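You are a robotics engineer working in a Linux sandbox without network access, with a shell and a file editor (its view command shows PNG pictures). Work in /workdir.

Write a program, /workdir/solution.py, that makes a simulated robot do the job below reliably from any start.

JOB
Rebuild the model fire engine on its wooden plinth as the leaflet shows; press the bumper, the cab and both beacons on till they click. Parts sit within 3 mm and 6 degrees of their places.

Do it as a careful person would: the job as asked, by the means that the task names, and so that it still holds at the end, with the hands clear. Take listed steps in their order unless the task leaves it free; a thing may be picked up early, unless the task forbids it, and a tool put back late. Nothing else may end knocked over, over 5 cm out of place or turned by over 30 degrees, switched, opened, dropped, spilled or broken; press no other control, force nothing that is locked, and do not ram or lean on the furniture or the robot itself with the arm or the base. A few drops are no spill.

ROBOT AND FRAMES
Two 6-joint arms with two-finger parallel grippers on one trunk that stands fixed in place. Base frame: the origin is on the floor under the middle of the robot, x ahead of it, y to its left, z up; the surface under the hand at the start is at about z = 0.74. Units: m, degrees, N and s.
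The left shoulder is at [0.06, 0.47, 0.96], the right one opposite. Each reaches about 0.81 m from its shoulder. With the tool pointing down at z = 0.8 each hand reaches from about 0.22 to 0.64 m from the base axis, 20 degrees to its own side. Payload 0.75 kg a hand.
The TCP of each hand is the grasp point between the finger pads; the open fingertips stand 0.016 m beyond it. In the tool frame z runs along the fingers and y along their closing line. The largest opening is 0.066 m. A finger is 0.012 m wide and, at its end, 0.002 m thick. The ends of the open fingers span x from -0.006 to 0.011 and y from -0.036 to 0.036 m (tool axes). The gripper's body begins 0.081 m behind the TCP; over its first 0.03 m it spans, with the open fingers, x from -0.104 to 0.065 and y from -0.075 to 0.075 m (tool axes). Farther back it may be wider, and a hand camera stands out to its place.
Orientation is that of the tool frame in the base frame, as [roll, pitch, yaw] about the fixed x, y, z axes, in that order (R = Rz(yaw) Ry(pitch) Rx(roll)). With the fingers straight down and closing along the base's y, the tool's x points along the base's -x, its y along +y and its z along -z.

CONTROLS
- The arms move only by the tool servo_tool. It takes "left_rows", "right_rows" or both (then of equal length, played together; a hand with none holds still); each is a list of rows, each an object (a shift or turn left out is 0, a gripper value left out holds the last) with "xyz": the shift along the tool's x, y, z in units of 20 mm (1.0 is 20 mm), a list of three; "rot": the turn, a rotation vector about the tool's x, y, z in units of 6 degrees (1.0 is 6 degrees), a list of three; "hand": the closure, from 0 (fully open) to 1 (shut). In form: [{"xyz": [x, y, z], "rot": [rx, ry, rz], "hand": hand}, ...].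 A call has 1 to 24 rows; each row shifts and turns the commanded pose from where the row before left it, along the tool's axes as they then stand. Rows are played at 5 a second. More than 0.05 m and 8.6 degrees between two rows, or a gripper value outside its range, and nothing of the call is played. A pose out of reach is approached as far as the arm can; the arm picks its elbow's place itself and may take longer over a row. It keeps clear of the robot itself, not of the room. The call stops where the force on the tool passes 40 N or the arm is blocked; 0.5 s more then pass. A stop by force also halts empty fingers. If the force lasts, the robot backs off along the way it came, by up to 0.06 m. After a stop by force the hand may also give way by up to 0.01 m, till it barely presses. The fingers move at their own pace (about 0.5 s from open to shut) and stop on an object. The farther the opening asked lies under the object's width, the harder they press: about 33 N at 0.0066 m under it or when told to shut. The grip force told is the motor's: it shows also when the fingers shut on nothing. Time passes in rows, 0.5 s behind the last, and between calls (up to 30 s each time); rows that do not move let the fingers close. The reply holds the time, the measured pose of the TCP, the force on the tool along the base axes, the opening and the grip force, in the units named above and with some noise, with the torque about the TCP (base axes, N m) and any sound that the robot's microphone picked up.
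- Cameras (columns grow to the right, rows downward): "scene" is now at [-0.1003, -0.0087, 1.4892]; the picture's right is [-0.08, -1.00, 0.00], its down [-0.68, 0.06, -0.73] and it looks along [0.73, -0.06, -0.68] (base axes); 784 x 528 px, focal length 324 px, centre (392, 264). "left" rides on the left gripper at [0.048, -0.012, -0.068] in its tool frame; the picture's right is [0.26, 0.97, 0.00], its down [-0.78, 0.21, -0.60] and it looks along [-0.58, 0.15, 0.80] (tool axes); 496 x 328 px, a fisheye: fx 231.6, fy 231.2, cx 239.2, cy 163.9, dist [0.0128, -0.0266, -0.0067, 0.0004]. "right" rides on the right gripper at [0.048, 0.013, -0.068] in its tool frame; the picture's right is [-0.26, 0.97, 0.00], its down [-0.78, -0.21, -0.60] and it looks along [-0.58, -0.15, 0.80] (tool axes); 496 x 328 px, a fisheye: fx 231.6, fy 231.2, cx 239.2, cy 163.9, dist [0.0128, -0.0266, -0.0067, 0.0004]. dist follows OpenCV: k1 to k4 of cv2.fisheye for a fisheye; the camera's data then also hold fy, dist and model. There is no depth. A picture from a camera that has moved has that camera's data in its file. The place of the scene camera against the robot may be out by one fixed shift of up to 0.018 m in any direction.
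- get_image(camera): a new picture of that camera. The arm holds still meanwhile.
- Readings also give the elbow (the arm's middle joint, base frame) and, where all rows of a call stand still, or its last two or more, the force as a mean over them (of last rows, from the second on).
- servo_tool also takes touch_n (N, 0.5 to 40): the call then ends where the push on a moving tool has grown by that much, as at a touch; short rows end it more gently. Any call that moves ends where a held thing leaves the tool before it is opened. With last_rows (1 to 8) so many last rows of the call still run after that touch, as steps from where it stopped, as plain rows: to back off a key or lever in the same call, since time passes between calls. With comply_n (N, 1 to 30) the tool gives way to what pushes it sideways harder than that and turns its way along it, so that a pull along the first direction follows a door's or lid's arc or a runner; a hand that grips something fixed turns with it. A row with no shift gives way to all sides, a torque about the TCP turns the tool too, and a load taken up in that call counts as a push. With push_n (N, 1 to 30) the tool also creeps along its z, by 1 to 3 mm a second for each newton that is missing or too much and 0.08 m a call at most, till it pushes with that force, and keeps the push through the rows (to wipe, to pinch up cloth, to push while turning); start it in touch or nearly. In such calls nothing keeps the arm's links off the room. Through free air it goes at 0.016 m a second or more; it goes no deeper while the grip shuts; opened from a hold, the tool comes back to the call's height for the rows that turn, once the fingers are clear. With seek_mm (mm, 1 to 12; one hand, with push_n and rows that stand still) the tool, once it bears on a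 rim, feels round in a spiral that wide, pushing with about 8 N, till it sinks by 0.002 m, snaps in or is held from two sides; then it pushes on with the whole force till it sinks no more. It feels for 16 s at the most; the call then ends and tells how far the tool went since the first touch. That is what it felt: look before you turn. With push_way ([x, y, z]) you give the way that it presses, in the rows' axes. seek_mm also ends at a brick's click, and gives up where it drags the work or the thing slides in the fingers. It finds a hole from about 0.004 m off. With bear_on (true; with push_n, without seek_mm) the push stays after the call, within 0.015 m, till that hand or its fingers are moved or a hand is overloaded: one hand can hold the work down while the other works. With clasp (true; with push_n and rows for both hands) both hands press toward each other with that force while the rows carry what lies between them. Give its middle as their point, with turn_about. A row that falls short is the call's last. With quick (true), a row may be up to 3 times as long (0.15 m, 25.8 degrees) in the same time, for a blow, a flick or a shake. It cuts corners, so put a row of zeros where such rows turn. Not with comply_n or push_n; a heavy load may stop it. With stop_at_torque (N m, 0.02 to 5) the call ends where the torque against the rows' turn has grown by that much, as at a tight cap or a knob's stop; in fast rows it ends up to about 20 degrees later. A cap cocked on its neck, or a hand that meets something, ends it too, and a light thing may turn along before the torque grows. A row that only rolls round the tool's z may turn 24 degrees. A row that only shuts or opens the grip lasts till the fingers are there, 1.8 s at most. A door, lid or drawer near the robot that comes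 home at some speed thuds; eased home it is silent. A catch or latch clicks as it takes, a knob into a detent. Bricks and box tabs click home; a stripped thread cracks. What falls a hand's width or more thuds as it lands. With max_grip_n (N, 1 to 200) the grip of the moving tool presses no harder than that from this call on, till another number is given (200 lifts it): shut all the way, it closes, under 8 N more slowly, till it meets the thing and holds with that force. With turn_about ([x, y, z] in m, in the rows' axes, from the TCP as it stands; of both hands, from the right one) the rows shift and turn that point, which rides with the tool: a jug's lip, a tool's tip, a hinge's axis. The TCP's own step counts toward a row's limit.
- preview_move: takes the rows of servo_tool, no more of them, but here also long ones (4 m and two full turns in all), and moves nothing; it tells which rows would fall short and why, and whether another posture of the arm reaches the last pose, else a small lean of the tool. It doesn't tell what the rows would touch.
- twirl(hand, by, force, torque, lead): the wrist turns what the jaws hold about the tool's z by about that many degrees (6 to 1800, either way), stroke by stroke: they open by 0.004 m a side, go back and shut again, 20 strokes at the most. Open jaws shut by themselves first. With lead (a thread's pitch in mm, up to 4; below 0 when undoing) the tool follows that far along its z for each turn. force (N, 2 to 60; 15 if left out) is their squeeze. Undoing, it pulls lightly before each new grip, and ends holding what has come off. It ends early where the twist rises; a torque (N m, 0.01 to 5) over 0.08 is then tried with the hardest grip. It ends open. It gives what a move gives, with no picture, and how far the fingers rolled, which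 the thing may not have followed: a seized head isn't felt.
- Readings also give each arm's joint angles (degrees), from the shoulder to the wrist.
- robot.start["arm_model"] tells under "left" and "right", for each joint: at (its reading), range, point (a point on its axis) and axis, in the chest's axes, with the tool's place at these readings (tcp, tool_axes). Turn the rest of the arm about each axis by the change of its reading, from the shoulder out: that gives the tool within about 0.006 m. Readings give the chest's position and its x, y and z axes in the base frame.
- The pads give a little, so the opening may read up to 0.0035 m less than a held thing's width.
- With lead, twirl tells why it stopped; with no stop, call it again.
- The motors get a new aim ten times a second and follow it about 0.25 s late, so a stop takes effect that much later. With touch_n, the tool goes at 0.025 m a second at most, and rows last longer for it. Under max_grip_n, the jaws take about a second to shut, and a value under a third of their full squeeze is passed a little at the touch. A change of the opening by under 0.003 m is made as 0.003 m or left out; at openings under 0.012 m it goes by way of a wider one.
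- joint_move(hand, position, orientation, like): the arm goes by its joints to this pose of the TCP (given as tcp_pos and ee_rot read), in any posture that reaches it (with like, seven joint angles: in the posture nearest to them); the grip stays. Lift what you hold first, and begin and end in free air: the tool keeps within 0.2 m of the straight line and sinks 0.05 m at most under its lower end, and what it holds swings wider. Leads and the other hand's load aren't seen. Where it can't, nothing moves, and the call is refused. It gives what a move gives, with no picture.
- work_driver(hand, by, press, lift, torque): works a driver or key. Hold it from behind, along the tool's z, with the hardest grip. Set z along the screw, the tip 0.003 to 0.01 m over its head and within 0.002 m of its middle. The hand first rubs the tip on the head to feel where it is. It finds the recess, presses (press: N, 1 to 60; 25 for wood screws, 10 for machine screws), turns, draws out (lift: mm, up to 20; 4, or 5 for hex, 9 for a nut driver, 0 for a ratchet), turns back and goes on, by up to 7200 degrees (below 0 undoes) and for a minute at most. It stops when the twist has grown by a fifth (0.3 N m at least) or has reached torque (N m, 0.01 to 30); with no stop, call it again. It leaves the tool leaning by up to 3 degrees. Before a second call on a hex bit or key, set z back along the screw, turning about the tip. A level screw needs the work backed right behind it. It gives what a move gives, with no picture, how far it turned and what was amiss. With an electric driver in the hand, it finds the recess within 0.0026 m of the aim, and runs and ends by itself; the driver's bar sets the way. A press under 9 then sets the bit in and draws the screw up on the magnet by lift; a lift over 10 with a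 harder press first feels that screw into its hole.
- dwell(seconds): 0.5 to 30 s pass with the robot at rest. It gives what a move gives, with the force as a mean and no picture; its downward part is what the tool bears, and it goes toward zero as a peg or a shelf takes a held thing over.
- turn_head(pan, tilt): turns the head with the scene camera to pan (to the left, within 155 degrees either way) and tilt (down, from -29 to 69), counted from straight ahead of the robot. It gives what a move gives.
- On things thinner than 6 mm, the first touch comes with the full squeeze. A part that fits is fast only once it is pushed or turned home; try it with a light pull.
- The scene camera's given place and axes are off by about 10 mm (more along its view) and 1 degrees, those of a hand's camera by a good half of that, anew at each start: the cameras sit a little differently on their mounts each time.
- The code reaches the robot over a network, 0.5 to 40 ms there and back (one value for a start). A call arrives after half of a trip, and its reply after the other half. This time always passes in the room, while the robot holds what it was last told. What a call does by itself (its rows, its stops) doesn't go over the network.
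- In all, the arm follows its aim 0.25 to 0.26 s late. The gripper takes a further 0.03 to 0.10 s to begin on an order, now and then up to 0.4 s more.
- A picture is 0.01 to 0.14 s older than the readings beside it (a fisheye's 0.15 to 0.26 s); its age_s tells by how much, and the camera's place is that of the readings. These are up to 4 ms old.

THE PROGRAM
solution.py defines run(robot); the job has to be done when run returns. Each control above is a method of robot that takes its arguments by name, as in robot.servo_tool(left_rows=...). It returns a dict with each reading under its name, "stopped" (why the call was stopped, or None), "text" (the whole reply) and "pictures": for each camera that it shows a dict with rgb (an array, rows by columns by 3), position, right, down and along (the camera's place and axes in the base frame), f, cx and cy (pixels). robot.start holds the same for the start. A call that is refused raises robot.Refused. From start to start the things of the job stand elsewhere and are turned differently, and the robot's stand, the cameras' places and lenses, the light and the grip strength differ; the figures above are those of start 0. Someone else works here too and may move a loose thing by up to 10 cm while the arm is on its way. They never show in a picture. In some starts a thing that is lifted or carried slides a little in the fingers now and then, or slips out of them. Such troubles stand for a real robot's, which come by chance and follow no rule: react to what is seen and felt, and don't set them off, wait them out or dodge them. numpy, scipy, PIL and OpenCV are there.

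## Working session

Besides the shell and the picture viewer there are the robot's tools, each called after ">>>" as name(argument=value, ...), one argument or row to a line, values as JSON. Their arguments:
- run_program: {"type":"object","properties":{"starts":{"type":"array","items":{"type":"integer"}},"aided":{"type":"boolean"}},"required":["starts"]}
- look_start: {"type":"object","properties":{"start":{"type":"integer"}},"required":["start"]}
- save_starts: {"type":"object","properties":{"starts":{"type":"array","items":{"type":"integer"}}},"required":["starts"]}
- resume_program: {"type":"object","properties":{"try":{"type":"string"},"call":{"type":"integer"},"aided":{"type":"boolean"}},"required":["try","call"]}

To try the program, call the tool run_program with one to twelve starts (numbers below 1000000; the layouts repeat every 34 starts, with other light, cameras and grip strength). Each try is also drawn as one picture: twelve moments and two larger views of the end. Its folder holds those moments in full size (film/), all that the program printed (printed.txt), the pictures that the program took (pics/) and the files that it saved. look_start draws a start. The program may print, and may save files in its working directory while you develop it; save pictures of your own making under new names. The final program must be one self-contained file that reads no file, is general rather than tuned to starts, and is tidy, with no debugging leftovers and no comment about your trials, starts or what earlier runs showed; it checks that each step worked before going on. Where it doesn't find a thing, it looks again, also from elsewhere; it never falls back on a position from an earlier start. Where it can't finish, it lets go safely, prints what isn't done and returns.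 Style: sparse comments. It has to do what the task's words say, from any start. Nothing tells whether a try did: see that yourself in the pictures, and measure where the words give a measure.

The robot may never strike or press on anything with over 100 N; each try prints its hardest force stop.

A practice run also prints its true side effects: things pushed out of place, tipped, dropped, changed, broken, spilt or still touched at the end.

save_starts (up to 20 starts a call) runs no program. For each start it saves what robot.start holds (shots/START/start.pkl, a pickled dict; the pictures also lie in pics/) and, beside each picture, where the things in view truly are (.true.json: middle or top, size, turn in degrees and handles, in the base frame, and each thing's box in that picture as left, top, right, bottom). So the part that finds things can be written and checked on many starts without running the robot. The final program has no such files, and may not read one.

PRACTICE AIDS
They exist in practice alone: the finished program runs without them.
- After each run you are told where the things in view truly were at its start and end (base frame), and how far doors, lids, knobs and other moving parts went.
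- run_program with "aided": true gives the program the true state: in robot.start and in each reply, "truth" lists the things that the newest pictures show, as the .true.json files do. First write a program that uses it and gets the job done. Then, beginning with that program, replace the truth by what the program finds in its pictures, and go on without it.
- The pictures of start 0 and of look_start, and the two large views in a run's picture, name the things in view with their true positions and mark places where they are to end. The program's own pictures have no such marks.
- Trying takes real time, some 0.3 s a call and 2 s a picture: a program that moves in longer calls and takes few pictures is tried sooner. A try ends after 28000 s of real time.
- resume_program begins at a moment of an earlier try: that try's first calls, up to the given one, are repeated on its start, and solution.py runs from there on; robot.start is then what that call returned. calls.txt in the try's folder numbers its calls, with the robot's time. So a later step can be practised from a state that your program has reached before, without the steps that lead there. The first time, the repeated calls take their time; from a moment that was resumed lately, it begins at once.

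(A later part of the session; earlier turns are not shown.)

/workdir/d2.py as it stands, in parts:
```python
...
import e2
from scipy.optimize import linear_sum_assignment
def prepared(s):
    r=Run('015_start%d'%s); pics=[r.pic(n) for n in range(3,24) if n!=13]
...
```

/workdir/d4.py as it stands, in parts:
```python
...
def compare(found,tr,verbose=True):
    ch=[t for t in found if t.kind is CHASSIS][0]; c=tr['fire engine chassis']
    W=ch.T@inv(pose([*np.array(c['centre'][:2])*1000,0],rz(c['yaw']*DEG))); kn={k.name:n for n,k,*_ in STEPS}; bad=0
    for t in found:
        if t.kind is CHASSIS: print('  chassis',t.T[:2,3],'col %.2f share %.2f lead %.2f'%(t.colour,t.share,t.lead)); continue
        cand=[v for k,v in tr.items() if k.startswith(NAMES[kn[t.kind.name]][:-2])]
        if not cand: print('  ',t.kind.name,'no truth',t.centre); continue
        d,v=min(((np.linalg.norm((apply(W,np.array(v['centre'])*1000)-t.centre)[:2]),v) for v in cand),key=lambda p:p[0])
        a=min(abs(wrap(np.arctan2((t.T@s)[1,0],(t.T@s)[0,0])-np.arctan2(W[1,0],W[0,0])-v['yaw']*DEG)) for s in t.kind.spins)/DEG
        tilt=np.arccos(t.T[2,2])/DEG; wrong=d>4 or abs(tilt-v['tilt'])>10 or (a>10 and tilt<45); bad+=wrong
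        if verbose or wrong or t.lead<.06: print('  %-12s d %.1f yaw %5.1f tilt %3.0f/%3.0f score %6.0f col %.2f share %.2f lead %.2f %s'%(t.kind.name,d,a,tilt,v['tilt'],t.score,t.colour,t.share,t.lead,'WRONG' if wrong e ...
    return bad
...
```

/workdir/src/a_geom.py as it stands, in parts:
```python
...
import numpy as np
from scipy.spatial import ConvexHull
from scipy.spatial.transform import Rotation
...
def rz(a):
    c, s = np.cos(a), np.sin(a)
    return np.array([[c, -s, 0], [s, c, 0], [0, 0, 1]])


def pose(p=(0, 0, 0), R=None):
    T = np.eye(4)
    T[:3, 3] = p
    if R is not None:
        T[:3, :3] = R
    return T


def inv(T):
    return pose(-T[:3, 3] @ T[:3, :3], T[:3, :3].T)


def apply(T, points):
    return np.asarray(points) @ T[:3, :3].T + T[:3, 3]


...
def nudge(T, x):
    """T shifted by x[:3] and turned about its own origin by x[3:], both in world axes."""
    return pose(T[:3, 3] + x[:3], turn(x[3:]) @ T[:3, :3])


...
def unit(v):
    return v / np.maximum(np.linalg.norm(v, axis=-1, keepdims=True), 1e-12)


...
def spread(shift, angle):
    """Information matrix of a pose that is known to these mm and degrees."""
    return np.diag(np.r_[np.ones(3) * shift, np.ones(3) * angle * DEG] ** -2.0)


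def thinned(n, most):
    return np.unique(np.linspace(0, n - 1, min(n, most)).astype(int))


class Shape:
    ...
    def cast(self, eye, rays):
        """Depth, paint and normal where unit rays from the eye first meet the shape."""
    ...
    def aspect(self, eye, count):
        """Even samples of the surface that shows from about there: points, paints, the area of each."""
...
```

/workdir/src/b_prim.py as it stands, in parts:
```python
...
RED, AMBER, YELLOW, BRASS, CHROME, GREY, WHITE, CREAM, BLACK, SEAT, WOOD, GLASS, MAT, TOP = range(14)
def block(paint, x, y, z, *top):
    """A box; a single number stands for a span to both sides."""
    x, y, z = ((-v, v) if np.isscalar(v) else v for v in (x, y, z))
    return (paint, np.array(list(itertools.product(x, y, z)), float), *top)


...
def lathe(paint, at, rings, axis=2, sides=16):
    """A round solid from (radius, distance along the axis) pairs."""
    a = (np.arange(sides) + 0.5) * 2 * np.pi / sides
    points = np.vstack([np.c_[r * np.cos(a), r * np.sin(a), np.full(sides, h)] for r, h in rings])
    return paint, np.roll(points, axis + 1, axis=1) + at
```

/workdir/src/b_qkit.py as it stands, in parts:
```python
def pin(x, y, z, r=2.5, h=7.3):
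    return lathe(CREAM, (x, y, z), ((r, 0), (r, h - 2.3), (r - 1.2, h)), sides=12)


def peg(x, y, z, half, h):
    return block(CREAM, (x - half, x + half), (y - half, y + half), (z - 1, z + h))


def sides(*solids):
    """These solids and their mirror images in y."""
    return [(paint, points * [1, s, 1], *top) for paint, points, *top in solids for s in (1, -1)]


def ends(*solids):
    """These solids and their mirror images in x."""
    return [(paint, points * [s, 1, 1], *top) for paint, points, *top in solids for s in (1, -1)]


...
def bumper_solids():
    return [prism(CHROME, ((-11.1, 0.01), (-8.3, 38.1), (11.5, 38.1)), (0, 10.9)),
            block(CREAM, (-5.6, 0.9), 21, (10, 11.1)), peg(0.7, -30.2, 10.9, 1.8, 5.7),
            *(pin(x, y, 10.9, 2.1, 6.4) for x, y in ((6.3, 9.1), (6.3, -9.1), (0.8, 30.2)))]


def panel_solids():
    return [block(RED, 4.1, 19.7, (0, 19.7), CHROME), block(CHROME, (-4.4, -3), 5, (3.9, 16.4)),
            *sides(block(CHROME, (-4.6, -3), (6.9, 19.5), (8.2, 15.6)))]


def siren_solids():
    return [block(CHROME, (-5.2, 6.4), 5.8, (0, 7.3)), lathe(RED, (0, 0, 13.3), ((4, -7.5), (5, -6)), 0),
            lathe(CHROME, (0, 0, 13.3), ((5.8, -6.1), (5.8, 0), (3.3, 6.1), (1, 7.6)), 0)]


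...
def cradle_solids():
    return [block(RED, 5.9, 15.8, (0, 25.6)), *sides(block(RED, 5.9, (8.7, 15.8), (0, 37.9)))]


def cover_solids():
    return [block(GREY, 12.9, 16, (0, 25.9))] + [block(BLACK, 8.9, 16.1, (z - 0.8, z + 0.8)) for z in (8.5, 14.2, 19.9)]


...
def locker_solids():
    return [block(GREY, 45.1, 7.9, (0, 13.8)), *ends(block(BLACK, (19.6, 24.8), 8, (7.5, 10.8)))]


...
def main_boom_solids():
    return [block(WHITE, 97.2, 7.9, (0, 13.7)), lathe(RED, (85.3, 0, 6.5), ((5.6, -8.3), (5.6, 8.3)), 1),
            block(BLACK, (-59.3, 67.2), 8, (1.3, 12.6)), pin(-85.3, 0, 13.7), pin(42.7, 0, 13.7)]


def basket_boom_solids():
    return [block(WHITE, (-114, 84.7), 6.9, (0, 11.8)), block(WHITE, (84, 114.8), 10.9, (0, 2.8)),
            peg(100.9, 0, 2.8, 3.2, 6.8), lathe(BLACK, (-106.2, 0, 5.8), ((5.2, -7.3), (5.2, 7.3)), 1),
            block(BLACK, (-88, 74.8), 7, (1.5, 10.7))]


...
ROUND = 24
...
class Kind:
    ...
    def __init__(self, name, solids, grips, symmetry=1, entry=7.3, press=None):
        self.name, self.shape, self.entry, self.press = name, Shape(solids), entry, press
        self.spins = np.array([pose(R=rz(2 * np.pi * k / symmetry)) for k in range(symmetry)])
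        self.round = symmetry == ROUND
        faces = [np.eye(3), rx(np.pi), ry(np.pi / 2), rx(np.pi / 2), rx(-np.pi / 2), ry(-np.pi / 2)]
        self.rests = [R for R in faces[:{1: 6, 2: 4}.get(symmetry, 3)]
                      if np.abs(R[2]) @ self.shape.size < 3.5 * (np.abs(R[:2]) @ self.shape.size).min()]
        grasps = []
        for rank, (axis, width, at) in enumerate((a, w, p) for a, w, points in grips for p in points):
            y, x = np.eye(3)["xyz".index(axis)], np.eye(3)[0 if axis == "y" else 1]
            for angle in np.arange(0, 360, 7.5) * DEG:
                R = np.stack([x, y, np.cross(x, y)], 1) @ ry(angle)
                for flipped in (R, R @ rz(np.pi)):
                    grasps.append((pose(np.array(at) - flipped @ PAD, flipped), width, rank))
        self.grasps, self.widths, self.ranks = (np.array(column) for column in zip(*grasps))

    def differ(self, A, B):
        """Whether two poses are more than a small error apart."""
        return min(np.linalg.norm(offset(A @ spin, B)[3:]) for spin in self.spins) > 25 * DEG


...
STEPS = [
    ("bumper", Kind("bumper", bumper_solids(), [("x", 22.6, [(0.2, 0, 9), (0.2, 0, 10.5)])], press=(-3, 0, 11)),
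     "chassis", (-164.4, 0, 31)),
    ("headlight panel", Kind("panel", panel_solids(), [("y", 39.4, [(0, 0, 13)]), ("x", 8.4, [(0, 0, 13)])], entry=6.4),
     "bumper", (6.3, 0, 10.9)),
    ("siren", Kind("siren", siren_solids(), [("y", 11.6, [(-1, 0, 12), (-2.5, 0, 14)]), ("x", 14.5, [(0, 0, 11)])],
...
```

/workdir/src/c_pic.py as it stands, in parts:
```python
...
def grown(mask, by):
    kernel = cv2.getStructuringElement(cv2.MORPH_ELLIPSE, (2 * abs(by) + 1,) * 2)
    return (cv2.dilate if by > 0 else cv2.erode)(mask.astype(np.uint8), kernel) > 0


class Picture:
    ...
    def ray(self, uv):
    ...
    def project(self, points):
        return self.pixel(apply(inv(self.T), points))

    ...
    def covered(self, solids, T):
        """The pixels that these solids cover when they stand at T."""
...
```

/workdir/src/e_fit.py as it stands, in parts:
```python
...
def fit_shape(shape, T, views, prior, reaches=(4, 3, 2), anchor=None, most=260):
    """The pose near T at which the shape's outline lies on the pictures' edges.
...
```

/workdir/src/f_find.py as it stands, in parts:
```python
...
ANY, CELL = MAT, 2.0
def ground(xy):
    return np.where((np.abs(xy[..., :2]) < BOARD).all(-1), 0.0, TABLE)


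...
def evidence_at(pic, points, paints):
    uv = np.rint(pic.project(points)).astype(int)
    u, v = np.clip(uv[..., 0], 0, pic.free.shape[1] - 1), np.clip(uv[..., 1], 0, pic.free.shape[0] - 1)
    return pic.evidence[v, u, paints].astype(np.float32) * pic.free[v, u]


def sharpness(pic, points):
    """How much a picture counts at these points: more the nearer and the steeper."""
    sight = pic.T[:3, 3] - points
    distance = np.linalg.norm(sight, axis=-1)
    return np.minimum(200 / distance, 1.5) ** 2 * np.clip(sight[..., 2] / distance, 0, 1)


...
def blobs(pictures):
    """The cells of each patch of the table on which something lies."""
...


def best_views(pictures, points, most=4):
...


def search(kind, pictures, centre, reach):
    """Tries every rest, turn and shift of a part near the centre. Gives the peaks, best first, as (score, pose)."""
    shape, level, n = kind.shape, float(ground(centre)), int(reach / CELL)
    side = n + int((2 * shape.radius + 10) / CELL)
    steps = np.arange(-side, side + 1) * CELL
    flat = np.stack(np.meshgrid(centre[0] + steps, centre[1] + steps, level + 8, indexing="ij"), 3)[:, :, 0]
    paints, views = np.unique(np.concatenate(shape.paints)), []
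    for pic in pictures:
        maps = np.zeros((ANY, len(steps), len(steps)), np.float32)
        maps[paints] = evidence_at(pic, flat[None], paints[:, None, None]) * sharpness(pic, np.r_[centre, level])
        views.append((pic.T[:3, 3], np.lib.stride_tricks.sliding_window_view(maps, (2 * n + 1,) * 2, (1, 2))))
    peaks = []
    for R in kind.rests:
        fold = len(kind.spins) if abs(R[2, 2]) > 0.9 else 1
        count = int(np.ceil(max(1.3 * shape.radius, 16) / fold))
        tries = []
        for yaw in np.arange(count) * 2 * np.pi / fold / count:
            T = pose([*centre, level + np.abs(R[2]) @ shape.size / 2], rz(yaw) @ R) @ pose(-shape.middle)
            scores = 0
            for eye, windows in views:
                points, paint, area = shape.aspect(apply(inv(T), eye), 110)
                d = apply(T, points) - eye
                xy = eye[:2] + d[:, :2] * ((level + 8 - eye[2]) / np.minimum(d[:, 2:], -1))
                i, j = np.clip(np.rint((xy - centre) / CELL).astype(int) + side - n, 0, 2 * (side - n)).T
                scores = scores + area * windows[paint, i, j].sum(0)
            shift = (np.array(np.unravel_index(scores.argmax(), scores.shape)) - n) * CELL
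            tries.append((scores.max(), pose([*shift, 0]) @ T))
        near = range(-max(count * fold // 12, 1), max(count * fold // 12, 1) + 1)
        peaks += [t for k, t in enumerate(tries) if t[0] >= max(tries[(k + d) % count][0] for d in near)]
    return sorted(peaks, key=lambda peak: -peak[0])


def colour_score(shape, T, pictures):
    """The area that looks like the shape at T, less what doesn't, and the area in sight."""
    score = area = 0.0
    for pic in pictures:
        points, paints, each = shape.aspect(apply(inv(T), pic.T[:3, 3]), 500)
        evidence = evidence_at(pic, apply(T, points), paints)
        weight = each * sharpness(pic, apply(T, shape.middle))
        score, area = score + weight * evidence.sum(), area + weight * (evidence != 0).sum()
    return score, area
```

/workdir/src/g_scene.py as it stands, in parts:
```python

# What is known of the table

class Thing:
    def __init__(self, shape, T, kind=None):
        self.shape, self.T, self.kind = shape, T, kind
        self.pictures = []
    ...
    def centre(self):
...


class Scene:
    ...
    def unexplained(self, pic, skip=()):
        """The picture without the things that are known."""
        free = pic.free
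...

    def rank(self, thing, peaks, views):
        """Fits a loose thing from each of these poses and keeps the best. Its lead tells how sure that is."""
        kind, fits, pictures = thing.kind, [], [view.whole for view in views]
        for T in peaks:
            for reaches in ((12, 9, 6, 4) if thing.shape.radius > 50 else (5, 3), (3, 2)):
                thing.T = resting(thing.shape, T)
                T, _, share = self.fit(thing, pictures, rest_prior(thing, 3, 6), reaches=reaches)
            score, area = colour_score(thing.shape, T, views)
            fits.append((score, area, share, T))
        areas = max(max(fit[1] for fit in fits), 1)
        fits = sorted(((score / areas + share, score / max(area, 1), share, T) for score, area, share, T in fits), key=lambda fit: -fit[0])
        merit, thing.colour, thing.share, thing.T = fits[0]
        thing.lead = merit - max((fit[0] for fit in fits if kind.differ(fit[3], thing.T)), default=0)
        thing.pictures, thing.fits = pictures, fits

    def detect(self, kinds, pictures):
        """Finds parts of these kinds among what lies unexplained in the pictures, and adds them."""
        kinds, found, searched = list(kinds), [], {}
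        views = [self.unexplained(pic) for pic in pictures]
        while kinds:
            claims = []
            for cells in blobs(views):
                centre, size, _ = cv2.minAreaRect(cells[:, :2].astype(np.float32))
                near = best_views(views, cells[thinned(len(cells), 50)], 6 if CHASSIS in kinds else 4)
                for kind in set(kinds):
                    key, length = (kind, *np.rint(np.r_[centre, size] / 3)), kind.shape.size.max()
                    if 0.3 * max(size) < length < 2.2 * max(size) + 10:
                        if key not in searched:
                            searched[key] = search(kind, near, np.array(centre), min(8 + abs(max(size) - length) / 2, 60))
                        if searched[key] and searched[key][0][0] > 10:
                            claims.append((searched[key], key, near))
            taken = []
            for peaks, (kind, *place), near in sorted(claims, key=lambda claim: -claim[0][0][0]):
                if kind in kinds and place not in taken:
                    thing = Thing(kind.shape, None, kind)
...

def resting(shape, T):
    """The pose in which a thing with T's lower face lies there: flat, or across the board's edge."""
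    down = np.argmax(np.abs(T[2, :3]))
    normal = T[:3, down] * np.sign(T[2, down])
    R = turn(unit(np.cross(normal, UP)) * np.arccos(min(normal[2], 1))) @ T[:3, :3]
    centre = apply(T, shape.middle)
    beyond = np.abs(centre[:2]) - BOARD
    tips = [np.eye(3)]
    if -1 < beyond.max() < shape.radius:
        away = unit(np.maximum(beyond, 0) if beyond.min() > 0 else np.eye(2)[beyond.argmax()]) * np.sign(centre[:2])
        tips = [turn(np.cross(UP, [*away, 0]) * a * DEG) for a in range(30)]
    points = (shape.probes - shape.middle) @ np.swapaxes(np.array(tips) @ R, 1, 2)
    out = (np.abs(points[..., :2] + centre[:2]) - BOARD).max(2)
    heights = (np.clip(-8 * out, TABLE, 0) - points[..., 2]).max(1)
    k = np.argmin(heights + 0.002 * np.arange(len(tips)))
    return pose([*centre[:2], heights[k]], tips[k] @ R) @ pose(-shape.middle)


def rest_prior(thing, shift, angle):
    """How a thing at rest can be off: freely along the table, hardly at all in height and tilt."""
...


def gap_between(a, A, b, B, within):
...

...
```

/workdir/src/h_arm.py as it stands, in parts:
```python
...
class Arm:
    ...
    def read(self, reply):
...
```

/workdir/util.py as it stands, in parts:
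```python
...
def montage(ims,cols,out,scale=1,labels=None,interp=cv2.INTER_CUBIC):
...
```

```bash
cd /workdir; python3 - <<'E'
s=open('src/f_find.py').read()
a=s.index("def search(")
s=s[:a]+'''def search(kind, pictures, centre, reach):
    """Tries every rest, turn and shift of a part near the centre. Gives the peaks, best first, as (score, pose)."""
    shape, level = kind.shape, float(ground(centre))
    cell = CELL if shape.radius < 25 else 2 * CELL
    n = int(reach / cell)
    side = n + int((2 * shape.radius + 10) / cell)
    steps = np.arange(-side, side + 1) * cell
    flat = np.stack(np.meshgrid(centre[0] + steps, centre[1] + steps, level + 8, indexing="ij"), 3)[:, :, 0]
    paints, views = np.unique(np.concatenate(shape.paints)), []
    for pic in pictures:
        maps = np.zeros((ANY, len(steps), len(steps)), np.float32)
        maps[paints] = evidence_at(pic, flat[None], paints[:, None, None]) * sharpness(pic, np.r_[centre, level])
        views.append((pic.T[:3, 3], np.lib.stride_tricks.sliding_window_view(maps, (2 * n + 1,) * 2, (1, 2))))
    peaks = []
    for R in kind.rests:
        fold = len(kind.spins) if abs(R[2, 2]) > 0.9 else 1
        count = int(np.ceil(max(0.7 * shape.radius, 16) / fold))
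        tries = []
        for yaw in np.arange(count) * 2 * np.pi / fold / count:
            T = pose([*centre, level + np.abs(R[2]) @ shape.size / 2], rz(yaw) @ R) @ pose(-shape.middle)
            scores = 0
            for eye, windows in views:
                points, paint, area = shape.aspect((eye - T[:3, 3]) @ T[:3, :3], 80)
                d = apply(T, points) - eye
                xy = eye[:2] - centre + d[:, :2] * ((level + 8 - eye[2]) / np.minimum(d[:, 2:], -1))
                i, j = np.rint(xy / cell + side - n).astype(int).clip(0, 2 * (side - n)).T
                scores = scores + area * windows[paint, i, j].sum(0)
            shift = (np.array(divmod(scores.argmax(), 2 * n + 1)) - n) * cell
            tries.append((scores.max(), pose([*shift, 0]) @ T))
        near = range(-max(count * fold // 12, 1), max(count * fold // 12, 1) + 1)
        peaks += [t for k, t in enumerate(tries) if t[0] >= max(tries[(k + d) % count][0] for d in near)]
    return sorted(peaks, key=lambda peak: -peak[0])


def colour_score(shape, poses, pictures):
    """For poses that lie close together: the area that looks like the shape, less what doesn't, and the area in sight."""
    score = area = np.zeros(len(poses))
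    for pic in pictures:
        points, paints, each = shape.aspect(apply(inv(poses[0]), pic.T[:3, 3]), 400)
        evidence = evidence_at(pic, np.array([apply(T, points) for T in poses]), paints)
        weight = each * sharpness(pic, apply(poses[0], shape.middle))
        score, area = score + weight * evidence.sum(1), area + weight * (evidence != 0).sum(1)
    return score, area


def climb(shape, T, pictures):
    """Shifts and turns a lying shape to where its colours suit best."""
    for step in (4, 2, 1) if shape.radius > 25 else (1,):
        moves = step * np.vstack([np.zeros(6), *(s * np.diag([1, 1, 0, 0, 0, 1 / shape.radius])[[0, 1, 5]] for s in (1, -1))])
        for _ in range(6):
            tries = [nudge(T @ pose(shape.middle), move) @ pose(-shape.middle) for move in moves]
            best = colour_score(shape, tries, pictures)[0].argmax()
            T = tries[best]
            if best == 0:
                break
    return T
'''
open('src/f_find.py','w').write(s)
s=open('src/g_scene.py').read()
s=s.replace('''            for reaches in ((12, 9, 6, 4) if thing.shape.radius > 50 else (5, 3), (3, 2)):''','''            T = climb(thing.shape, resting(thing.shape, T), views)
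            for reaches in ((5, 3), (3, 2)):''')
s=s.replace("score, area = colour_score(thing.shape, T, views)","(score,), (area,) = colour_score(thing.shape, [T], views)")
s=s.replace('''                for kind in set(kinds):
                    key, length = (kind, *np.rint(np.r_[centre, size] / 3)), kind.shape.size.max()
                    if 0.3 * max(size) < length < 2.2 * max(size) + 10:''','''                hues = sum(np.maximum(evidence_at(pic, cells[:, None], np.arange(ANY)), 0).sum(0) for pic in near)
                for kind in set(kinds):
                    key, length = (kind, *np.rint(np.r_[centre, size] / 3)), kind.shape.size.max()
                    if 0.3 * max(size) < length < 2.2 * max(size) + 10 and hues[kind.paints].max() > 0.5 * hues.max():''')
open('src/g_scene.py','w').write(s)
s=open('src/b_qkit.py').read()
s=s.replace('''        self.round = symmetry == ROUND
''','''        self.round, self.paints = symmetry == ROUND, np.unique(np.concatenate(self.shape.paints))
''')
open('src/b_qkit.py','w').write(s)
s=open('src/f_find.py').read()
s=s.replace('''    paints, views = np.unique(np.concatenate(shape.paints)), []
''','''    paints, views = kind.paints, []
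''')
open('src/f_find.py','w').write(s)
E
(python3 d4.py 0 1 3 4 5 9 > v/o1.txt 2>&1 &) ; python3 d4.py 0 14 21 22 28 33; sleep 8; cat v/o1.txt
```

```text
14 17 time 1.2 11.0 missing set()
  chassis [72.19 -0.02] col 0.81 share 0.67 lead 0.56
  basket boom  d 1.9 yaw   0.2 tilt   0/  0 score   6546 col 0.92 share 0.85 lead 0.04  [ -91. -289.    6.]
  locker       d 2.0 yaw   0.2 tilt 180/  0 score   2860 col 0.90 share 0.66 lead 0.01 WRONG [ 116. -268.    7.]
  cover        d 2.3 yaw   0.3 tilt   0/  0 score   2489 col 0.95 share 0.70 lead 0.00  [ 83. 405.  13.]
  ladder       d 10.5 yaw   0.5 tilt   8/  7 score   1681 col 0.76 share 0.64 lead 0.31 WRONG [ 176. -377.    4.]
  panel        d 1.7 yaw   0.5 tilt   0/  0 score    830 col 0.66 share 0.70 lead 0.03  [100. 326.  10.]
21 17 time 0.9 10.8 missing set()
  chassis [72.36  0.07] col 0.81 share 0.61 lead 0.51
  main boom    d 0.7 yaw   0.3 tilt   0/  0 score   4442 col 0.85 share 0.69 lead 0.05  [-57.   3.  11.]
  cover        d 1.3 yaw   0.3 tilt   0/  0 score   3023 col 0.90 share 0.52 lead 0.01  [-135.  247.   13.]
  locker       d 1.1 yaw   0.2 tilt   7/  7 score   2580 col 0.83 share 0.80 lead 0.02  [ 191. -328.    5.]
  panel        d 1.7 yaw   0.1 tilt   0/  0 score    864 col 0.62 share 0.58 lead 0.01  [ 91. 389.  10.]
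  siren        d 0.4 yaw  61.7 tilt   0/  0 score    142 col 0.50 share 0.54 lead 0.03 WRONG [275. 311.   1.]
22 17 time 1.3 9.8 missing set()
  chassis [72.36 -0.05] col 0.81 share 0.59 lead 0.56
  interior     d 4.7 yaw   0.1 tilt   0/  0 score   4332 col 0.93 share 0.69 lead 0.53 WRONG [-86. 413.  17.]
  main boom    d 1.4 yaw   0.3 tilt   0/  0 score   4296 col 0.84 share 0.62 lead 0.04  [-54.   9.  11.]
  cover        d 4.2 yaw   0.8 tilt   0/  0 score   3347 col 0.93 share 0.66 lead 0.02 WRONG [-117.  264.   13.]
  locker       d 2.8 yaw   0.2 tilt   0/  0 score   1660 col 0.77 share 0.70 lead 0.00  [ 237. -286.   -1.]
  siren        d 4.5 yaw 177.9 tilt 180/  0 score    331 col 0.51 share 0.48 lead 0.09 WRONG [ 62. 226.   9.]
28 16 time 1.3 8.1 missing {'cradle'}
  chassis [72.43 -0.02] col 0.79 share 0.64 lead 0.50
  basket boom  d 1.3 yaw   0.1 tilt   0/  0 score   3435 col 0.93 share 0.85 lead 0.03  [-109.  -15.    6.]
  locker       d 526.8 yaw  88.2 tilt 180/  0 score   2357 col 0.52 share 0.48 lead 0.01 WRONG [123. 283.   7.]
  panel        d 561.0 yaw  53.7 tilt  90/  0 score   1775 col 0.72 share 0.42 lead 0.06 WRONG [-122. -299.    4.]
  cover        d 2.5 yaw   3.1 tilt 180/  0 score   1461 col 0.84 share 0.60 lead 0.00 WRONG [-131.  336.   13.]
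  bumper       d 536.5 yaw  87.7 tilt 180/  0 score    538 col 0.43 share 0.47 lead 0.07 WRONG [ 231. -236.    1.]
  reject panel [ -64.83 -306.2     4.35] 1888.8941559851576 0.6862712850188005 0.3345042702519336
33 17 time 1.8 10.7 missing set()
  chassis [72.41 -0.01] col 0.78 share 0.57 lead 0.50
  main boom    d 0.7 yaw   0.3 tilt   0/  0 score   5240 col 0.81 share 0.56 lead 0.04  [-53.  58.  11.]
  basket boom  d 0.7 yaw   0.0 tilt   0/  0 score   3731 col 0.92 share 0.81 lead 0.04  [-108.  -15.    6.]
  locker       d 0.8 yaw   0.4 tilt   0/  0 score   3133 col 0.91 share 0.78 lead 0.02  [ 104. -325.    7.]
  cover        d 1.3 yaw   0.1 tilt   0/  0 score   1548 col 0.96 share 0.82 lead 0.00  [-56. 219.  13.]
  panel        d 1.2 yaw 179.5 tilt   0/  0 score    903 col 0.57 share 0.69 lead 0.03 WRONG [ 92. 368.  10.]
  siren        d 1.2 yaw  78.1 tilt 180/  0 score    160 col 0.57 share 0.41 lead 0.01 WRONG [152. 168.   9.]
1 17 time 1.2 13.3 missing set()
  chassis [72.26 -0.04] col 0.81 share 0.61 lead 0.54
  cover        d 2.3 yaw   0.0 tilt   0/  0 score   3316 col 0.96 share 0.71 lead 0.02  [-18. 308.  13.]
  locker       d 2.7 yaw   0.4 tilt   0/  0 score   2880 col 0.87 share 0.77 lead 0.00  [ 159. -305.    7.]
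  reject siren [-158.86 -502.93   -0.45] 39.09432892159039 0.3730284940955962 0.21694182221549468
3 17 time 0.9 9.3 missing set()
  chassis [72.44  0.  ] col 0.82 share 0.66 lead 0.54
  basket boom  d 2.1 yaw   0.0 tilt   0/  0 score   4198 col 0.92 share 0.84 lead 0.05  [-109.  -15.    6.]
  main boom    d 1.0 yaw   0.6 tilt   0/  0 score   3897 col 0.84 share 0.73 lead 0.06  [-38.  -5.  11.]
  cover        d 1.2 yaw   0.3 tilt   0/  0 score   3191 col 0.93 share 0.76 lead 0.02  [ -9. 251.  13.]
  ladder       d 6.9 yaw   0.3 tilt   0/  0 score   1336 col 0.80 share 0.69 lead 0.32 WRONG [ 118. -235.    7.]
  locker       d 0.4 yaw   0.1 tilt 180/  0 score    561 col 0.91 share 0.74 lead 0.01 WRONG [154. -98.   7.]
  siren        d 2.5 yaw 106.5 tilt 180/  0 score     33 col 0.64 share 0.57 lead 0.03 WRONG [147.  -2.   9.]
4 17 time 1.4 9.1 missing set()
  chassis [ 76.33 -41.26] col 0.82 share 0.64 lead 0.59
  main boom    d 1.9 yaw   0.2 tilt   0/  0 score   6735 col 0.67 share 0.61 lead 0.04  [ -33. -330.   11.]
  basket boom  d 1.3 yaw   0.1 tilt   0/  0 score   3029 col 0.79 share 0.85 lead 0.05  [-109.  -15.    6.]
  cover        d 1.2 yaw   0.4 tilt   0/  0 score   2624 col 0.93 share 0.65 lead 0.00  [-28. 125.  13.]
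  basket       d 1.7 yaw   1.0 tilt   0/  0 score   1904 col 0.76 share 0.70 lead 0.05  [  59. -404.   13.]
  locker       d 2.1 yaw   0.3 tilt   0/  0 score   1614 col 0.80 share 0.68 lead 0.03  [ 299. -307.   -1.]
  ladder       d 7.7 yaw   0.6 tilt   0/  0 score    861 col 0.73 share 0.56 lead 0.30 WRONG [ 222. -268.   -1.]
  reject bumper [ 76.12 241.9   11.3 ] 1038.0317820389166 0.41293141931490573 0.3614441464394842
5 17 time 1.7 9.7 missing set()
  chassis [83.18 24.12] col 0.80 share 0.60 lead 0.54
  main boom    d 0.8 yaw   0.1 tilt   0/  0 score   5189 col 0.86 share 0.76 lead 0.06  [-33. -52.  11.]
  locker       d 3.2 yaw   0.1 tilt   0/  0 score   3802 col 0.97 share 0.84 lead 0.01  [ 104. -369.    7.]
  cover        d 2.6 yaw   0.0 tilt   0/  0 score   2889 col 0.92 share 0.62 lead 0.02  [-115.  286.   13.]
9 17 time 1.5 10.0 missing set()
  chassis [72.17  0.  ] col 0.80 share 0.63 lead 0.55
  basket boom  d 0.9 yaw   0.0 tilt   0/  0 score   3777 col 0.86 share 0.63 lead 0.05  [-121.  -64.    6.]
  locker       d 0.9 yaw   0.3 tilt   0/  0 score   3754 col 0.90 share 0.67 lead 0.02  [ 148. -348.    7.]
  main boom    d 0.4 yaw   0.4 tilt   0/  0 score   3452 col 0.84 share 0.73 lead 0.05  [-38.  -5.  11.]
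  cover        d 0.8 yaw   0.2 tilt   0/  0 score   2780 col 0.90 share 0.70 lead 0.01  [-140.  227.   13.]
  panel        d 0.9 yaw   0.1 tilt   0/  0 score    795 col 0.63 share 0.66 lead 0.01  [ 50. 226.  10.]
  siren        d 1.8 yaw  21.6 tilt 180/  0 score    251 col 0.50 share 0.50 lead 0.00 WRONG [181. 257.   1.]
```

```bash
cd /workdir; python3 - <<'E'
s=open('src/b_qkit.py').read()
s=s.replace('''def sides(*solids):''','''def hole(x, y, r=2.7):
    return lathe(BLACK, (x, y, 0), ((r, -0.05), (r, 0.5)), sides=8)


def sides(*solids):''')
s=s.replace("peg(0.7, -30.2, 10.9, 1.8, 5.7),\n","peg(0.7, -30.2, 10.9, 1.8, 5.7), *sides(hole(0.9, 14)),\n")
s=s.replace("*sides(block(CHROME, (-4.6, -3), (6.9, 19.5), (8.2, 15.6)))]","*sides(block(CHROME, (-4.6, -3), (6.9, 19.5), (8.2, 15.6)), hole(0, 9.1, 2.3))]")
s=s.replace("((5.8, -6.1), (5.8, 0), (3.3, 6.1), (1, 7.6)), 0)]","((5.8, -6.1), (5.8, 0), (3.3, 6.1), (1, 7.6)), 0), hole(0.6, 0, 2.3)]")
s=s.replace("    return [block(GREY, 12.9, 16, (0, 25.9))] + [block(BLACK, 8.9, 16.1, (z - 0.8, z + 0.8)) for z in (8.5, 14.2, 19.9)]",
"    return [block(GREY, 12.9, 16, (0, 25.9)), *sides(hole(0, 9)),\n            *(block(BLACK, 8.9, 16.1, (z - 0.8, z + 0.8)) for z in (8.5, 14.2, 19.9))]")
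s=s.replace("*ends(block(BLACK, (19.6, 24.8), 8, (7.5, 10.8)))]","*ends(block(BLACK, (19.6, 24.8), 8, (7.5, 10.8)), hole(32, 0))]")
s=s.replace("*sides(block(RED, 5.9, (8.7, 15.8), (0, 37.9)))]","*sides(block(RED, 5.9, (8.7, 15.8), (0, 37.9)), hole(0, 9))]")
s=s.replace("pin(-85.3, 0, 13.7), pin(42.7, 0, 13.7)]","pin(-85.3, 0, 13.7), pin(42.7, 0, 13.7), hole(85.1, 0, 3.3)]")
s=s.replace("block(BLACK, (-88, 74.8), 7, (1.5, 10.7))]","block(BLACK, (-88, 74.8), 7, (1.5, 10.7)), hole(-102, 0), hole(26, 0)]")
open('src/b_qkit.py','w').write(s)
s=open('src/g_scene.py').read()
a=s.index("    def rank(self"); b=s.index("\n\ndef resting(")
s=s[:a]+'''    def weigh(self, kind, peaks, views):
        """A loose part fitted from each of these poses."""
        pictures, fits = [view.whole for view in views], []
        for T in peaks:
            start = climb(kind.shape, resting(kind.shape, T), views)
            for slide in (0, -8, 8) if kind.name == "ladder" else (0,):
                fit, T = Thing(kind.shape, None, kind), start @ pose((slide, 0, 0))
                for reaches in ((5, 3), (3, 2)):
                    fit.T = resting(kind.shape, T)
                    T, _, fit.share = self.fit(fit, pictures, rest_prior(fit, 3, 6), reaches=reaches)
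                (fit.score,), (fit.area,) = colour_score(kind.shape, [T], views)
                fit.T, fit.pictures = T, pictures
                fits.append(fit)
        return fits

    def explain(self, kinds, cells, views):
        """The best fit of each kind that may be what lies on these cells."""
        centre, size, _ = cv2.minAreaRect(cells[:, :2].astype(np.float32))
        views = best_views(views, cells[thinned(len(cells), 50)], 4 + (max(size) > 150) * 2)
        hues = sum(np.maximum(evidence_at(pic, cells[:, None], np.arange(ANY)), 0).sum(0) for pic in views)
        peaks = {}
        for kind in kinds:
            length = kind.shape.size.max()
            if 0.3 * max(size) < length < 2.2 * max(size) + 10 and hues[kind.paints].max() > 0.5 * hues.max():
                peaks[kind] = search(kind, views, np.array(centre), min(8 + abs(max(size) - length) / 2, 60))
        least = max([0.62 * found[0][0] for found in peaks.values()] + [10])
        fits = [self.weigh(kind, [T for k, (score, T) in enumerate(found) if score > least and (k < 4 or T[2, 2] > 0.9)], views)
                for kind, found in peaks.items()]
        return [champion(some, max(fit.area for fit in sum(fits, []))) for some in fits if some]

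    def detect(self, kinds, pictures):
        """Finds parts of these kinds among what lies unexplained in the pictures, and adds them."""
        kinds, found, known = list(kinds), [], {}
        views = [self.unexplained(pic) for pic in pictures]
        while kinds:
            patches = blobs(views)
            worth, fits = np.zeros((len(patches), len(kinds))), {}
            for i, cells in enumerate(patches):
                key = (*np.rint(cells.mean(0) / 2), len(cells) // 8)
                if key not in known:
                    known[key] = self.explain(set(kinds), cells, views)
                for fit, (j, kind) in itertools.product(known[key], enumerate(kinds)):
                    if fit.kind is kind and fit.merit > PLAUSIBLE:
                        worth[i, j], fits[i, j] = (fit.merit - 0.6) * fit.score ** 0.15, fit
            chosen = [fits[pair] for pair in zip(*linear_sum_assignment(-worth)) if pair in fits]
            if not chosen:
                break
            bar = min(max(fit.merit for fit in chosen) - 0.15, 1.25)
            for fit in sorted(chosen, key=lambda fit: -fit.score):
                if fit.merit >= bar and all(gap_between(fit.shape, fit.T, other.shape, other.T, 1) > -2 for other in found):
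                    self.things.append(fit)
                    found.append(fit)
                    kinds.remove(fit.kind)
                    for view in views:
                        view.free = view.free & ~grown(view.covered(fit.shape.solids, fit.T), 4)
                elif fit.merit >= bar:
                    fit.merit = 0
        return found


def champion(fits, area):
    """The best of a part's fits. Its lead tells by how much it beats those in other poses."""
    for fit in fits:
        fit.merit = fit.score / max(area, 1) + fit.share - 0.07 * (fit.T[2, 2] < 0.7) - 0.03 * (fit.T[2, 2] < -0.7)
    best = max(fits, key=lambda fit: fit.merit)
    best.lead = best.merit - max((fit.merit for fit in fits if fit.kind.differ(fit.T, best.T)), default=0)
    return best
'''+s[b:]
s=s.replace('''# What is known of the table
''','''# What is known of the table

PLAUSIBLE = 0.8

''')
open('src/g_scene.py','w').write(s)
s=open('src/a_geom.py').read()
s=s.replace("from scipy.spatial import ConvexHull","from scipy.optimize import linear_sum_assignment\nfrom scipy.spatial import ConvexHull")
open('src/a_geom.py','w').write(s)
s=open('d4.py').read()
s=s.replace("t.colour","t.score/t.area").replace("share %.2f lead %.2f %s'%","share %.2f lead %.2f %s'%").replace("t.lead<.06","t.lead<.04 or t.merit<1.15").replace("wrong=d>4 ","wrong=d>5 ")
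open('d4.py','w').write(s)
E
(python3 d4.py 0 1 3 4 5 9 > v/o1.txt 2>&1 &) ; python3 d4.py 0 14 21 22 28 33; sleep 8; cat v/o1.txt
```

```text
14 17 time 1.8 16.1 missing set()
  chassis [72.19 -0.02] col 0.81 share 0.67 lead 0.56
  ladder       d 10.5 yaw   0.5 tilt   8/  7 score   2131 col 0.76 share 0.64 lead 0.37 WRONG [ 176. -377.    4.]
  panel        d 1.8 yaw   0.5 tilt   0/  0 score   1040 col 0.66 share 0.70 lead 0.03  [100. 326.  10.]
  siren        d 1.9 yaw   0.7 tilt   0/  0 score    203 col 0.35 share 0.64 lead 0.12  [153. 258.  10.]
21 17 time 1.8 11.3 missing set()
  chassis [72.36  0.07] col 0.81 share 0.61 lead 0.51
  panel        d 1.7 yaw   0.1 tilt   0/  0 score    920 col 0.62 share 0.58 lead 0.01  [ 91. 389.  10.]
  siren        d 0.4 yaw  61.6 tilt   0/  0 score    149 col 0.50 share 0.53 lead 0.06 WRONG [275. 311.   2.]
22 16 time 1.3 11.9 missing {'siren'}
  chassis [72.36 -0.05] col 0.81 share 0.59 lead 0.56
  basket       d 3.0 yaw   1.2 tilt   0/  0 score   3491 col 0.72 share 0.64 lead 0.34  [ -60. -359.   13.]
  panel        d 2.5 yaw   1.7 tilt   0/  0 score    964 col 0.66 share 0.60 lead 0.08  [ 82. 337.  10.]
28 17 time 1.5 11.7 missing set()
  chassis [72.43 -0.02] col 0.79 share 0.64 lead 0.50
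  panel        d 0.5 yaw   0.4 tilt   0/  0 score    568 col 0.55 share 0.68 lead 0.04  [ 91. 221.  10.]
  siren        d 3.9 yaw  18.1 tilt   0/  0 score    369 col 0.48 share 0.45 lead 0.00 WRONG [150. 389.  10.]
33 17 time 1.8 12.2 missing set()
  chassis [72.41 -0.01] col 0.78 share 0.57 lead 0.50
  main boom    d 0.7 yaw   0.3 tilt   0/  0 score   6439 col 0.81 share 0.56 lead 0.03  [-53.  58.  11.]
  panel        d 1.2 yaw 179.5 tilt   0/  0 score    879 col 0.57 share 0.69 lead 0.05 WRONG [ 92. 368.  10.]
  siren        d 0.9 yaw  11.7 tilt   0/  0 score    157 col 0.49 share 0.48 lead 0.17 WRONG [153. 168.  10.]
1 16 time 1.9 14.7 missing {'siren'}
  chassis [72.26 -0.04] col 0.81 share 0.61 lead 0.54
  bumper       d 1.7 yaw   0.8 tilt   0/  0 score   2888 col 0.46 share 0.64 lead 0.40  [135. 333.   9.]
  panel        d 2.1 yaw   0.8 tilt   0/  0 score    322 col 0.54 share 0.63 lead 0.08  [218. 313.   2.]
3 17 time 1.8 12.9 missing set()
  chassis [72.44  0.  ] col 0.82 share 0.66 lead 0.54
  panel        d 1.1 yaw 135.1 tilt  90/ 90 score   1933 col 0.89 share 0.51 lead 0.14  [188. 335.  -1.]
  siren        d 2.0 yaw  61.4 tilt   0/  0 score     26 col 0.58 share 0.50 lead 0.01 WRONG [151.  -2.  10.]
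4 17 time 1.7 12.5 missing set()
  chassis [ 76.33 -41.26] col 0.82 share 0.64 lead 0.59
  bumper       d 0.8 yaw   1.1 tilt   0/  0 score    107 col 0.38 share 0.70 lead 0.22  [159. -51.   9.]
5 17 time 2.0 13.3 missing set()
  chassis [83.18 24.12] col 0.80 share 0.60 lead 0.54
  panel        d 1.5 yaw   0.3 tilt   0/  0 score   1031 col 0.57 share 0.64 lead 1.03  [ 72. 260.  10.]
  bumper       d 1.3 yaw   0.8 tilt   0/  0 score    686 col 0.48 share 0.62 lead 0.14  [276. 301.   1.]
  siren        d 1.4 yaw   9.9 tilt   0/  0 score    283 col 0.47 share 0.61 lead 0.15  [105. 350.  10.]
9 17 time 1.7 12.6 missing set()
  chassis [72.17  0.  ] col 0.80 share 0.63 lead 0.55
  panel        d 0.6 yaw 180.0 tilt   0/  0 score    825 col 0.58 share 0.68 lead 0.00 WRONG [ 50. 225.  10.]
  siren        d 1.2 yaw   4.6 tilt   0/  0 score    250 col 0.50 share 0.67 lead 0.17  [182. 257.   2.]
```

```bash
cd /workdir; cat > d5.py <<'E'
from d2 import *
PAL=np.array([(200,20,20),(255,150,0),(240,200,30),(150,130,20),(150,170,190),(190,190,190),(255,255,255),(255,235,170),(30,30,30),(170,110,60),(90,50,30),(60,20,60),(0,90,50),(200,190,160)],np.uint8)
def pair(p,shape,T,half=None,out=190):
    c=apply(T,shape.middle); u,v=p.project(c); half=half or shape.radius*1.25*231/np.linalg.norm(p.T[:3,3]-c)
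    g=np.linspace(-half,half,out); uv=np.stack(np.meshgrid(u+g,v+g),2).astype(np.float32)
    im=cv2.remap(p.rgb,uv,None,cv2.INTER_CUBIC); im=(255*np.clip(im/255*1.1,0,1)**.75).astype(np.uint8)
    L=inv(T)@p.T; d,pa,n=shape.cast(L[:3,3],p.ray(uv.reshape(-1,2).astype(float))@L[:3,:3].T)
    m=im.reshape(-1,3)//2; m[pa>=0]=(PAL[pa[pa>=0]]*(0.7+0.3*n[pa>=0]@unit(np.array([-.4,.3,1])))[:,None]).astype(np.uint8)
    return np.vstack([im,m.reshape(im.shape)])
if __name__=='__main__':
  ims=[]; name=sys.argv[1]; k=[st[1] for st in STEPS if st[0]==name][0]
  for s in (1,5,9,14,21,22,28,33):
    r=Run('015_start%d'%s); pics=[r.pic(n) for n in range(3,24) if n!=13]; T=r.extra['parts'][name]
    if s==5: T=pose((11,24,0))@T
    V=best_views(pics,T[None,:3,3],5); T=fit_shape(k.shape,T,[(p,np.eye(4),[]) for p in V],spread(np.array([3,3,.1]),np.array([.1,.1,2])),(5,3,2))[0]
    ims+=[pair(p,k.shape,T) for p in V]; ims+=[ims[-1]*0]*(5-len(V))
  montage(ims,10,'v/a.png')
E
python3 d5.py siren; cp v/a.png v/b.png;  python3 d5.py 'headlight panel'
```

```text
(no output)
```

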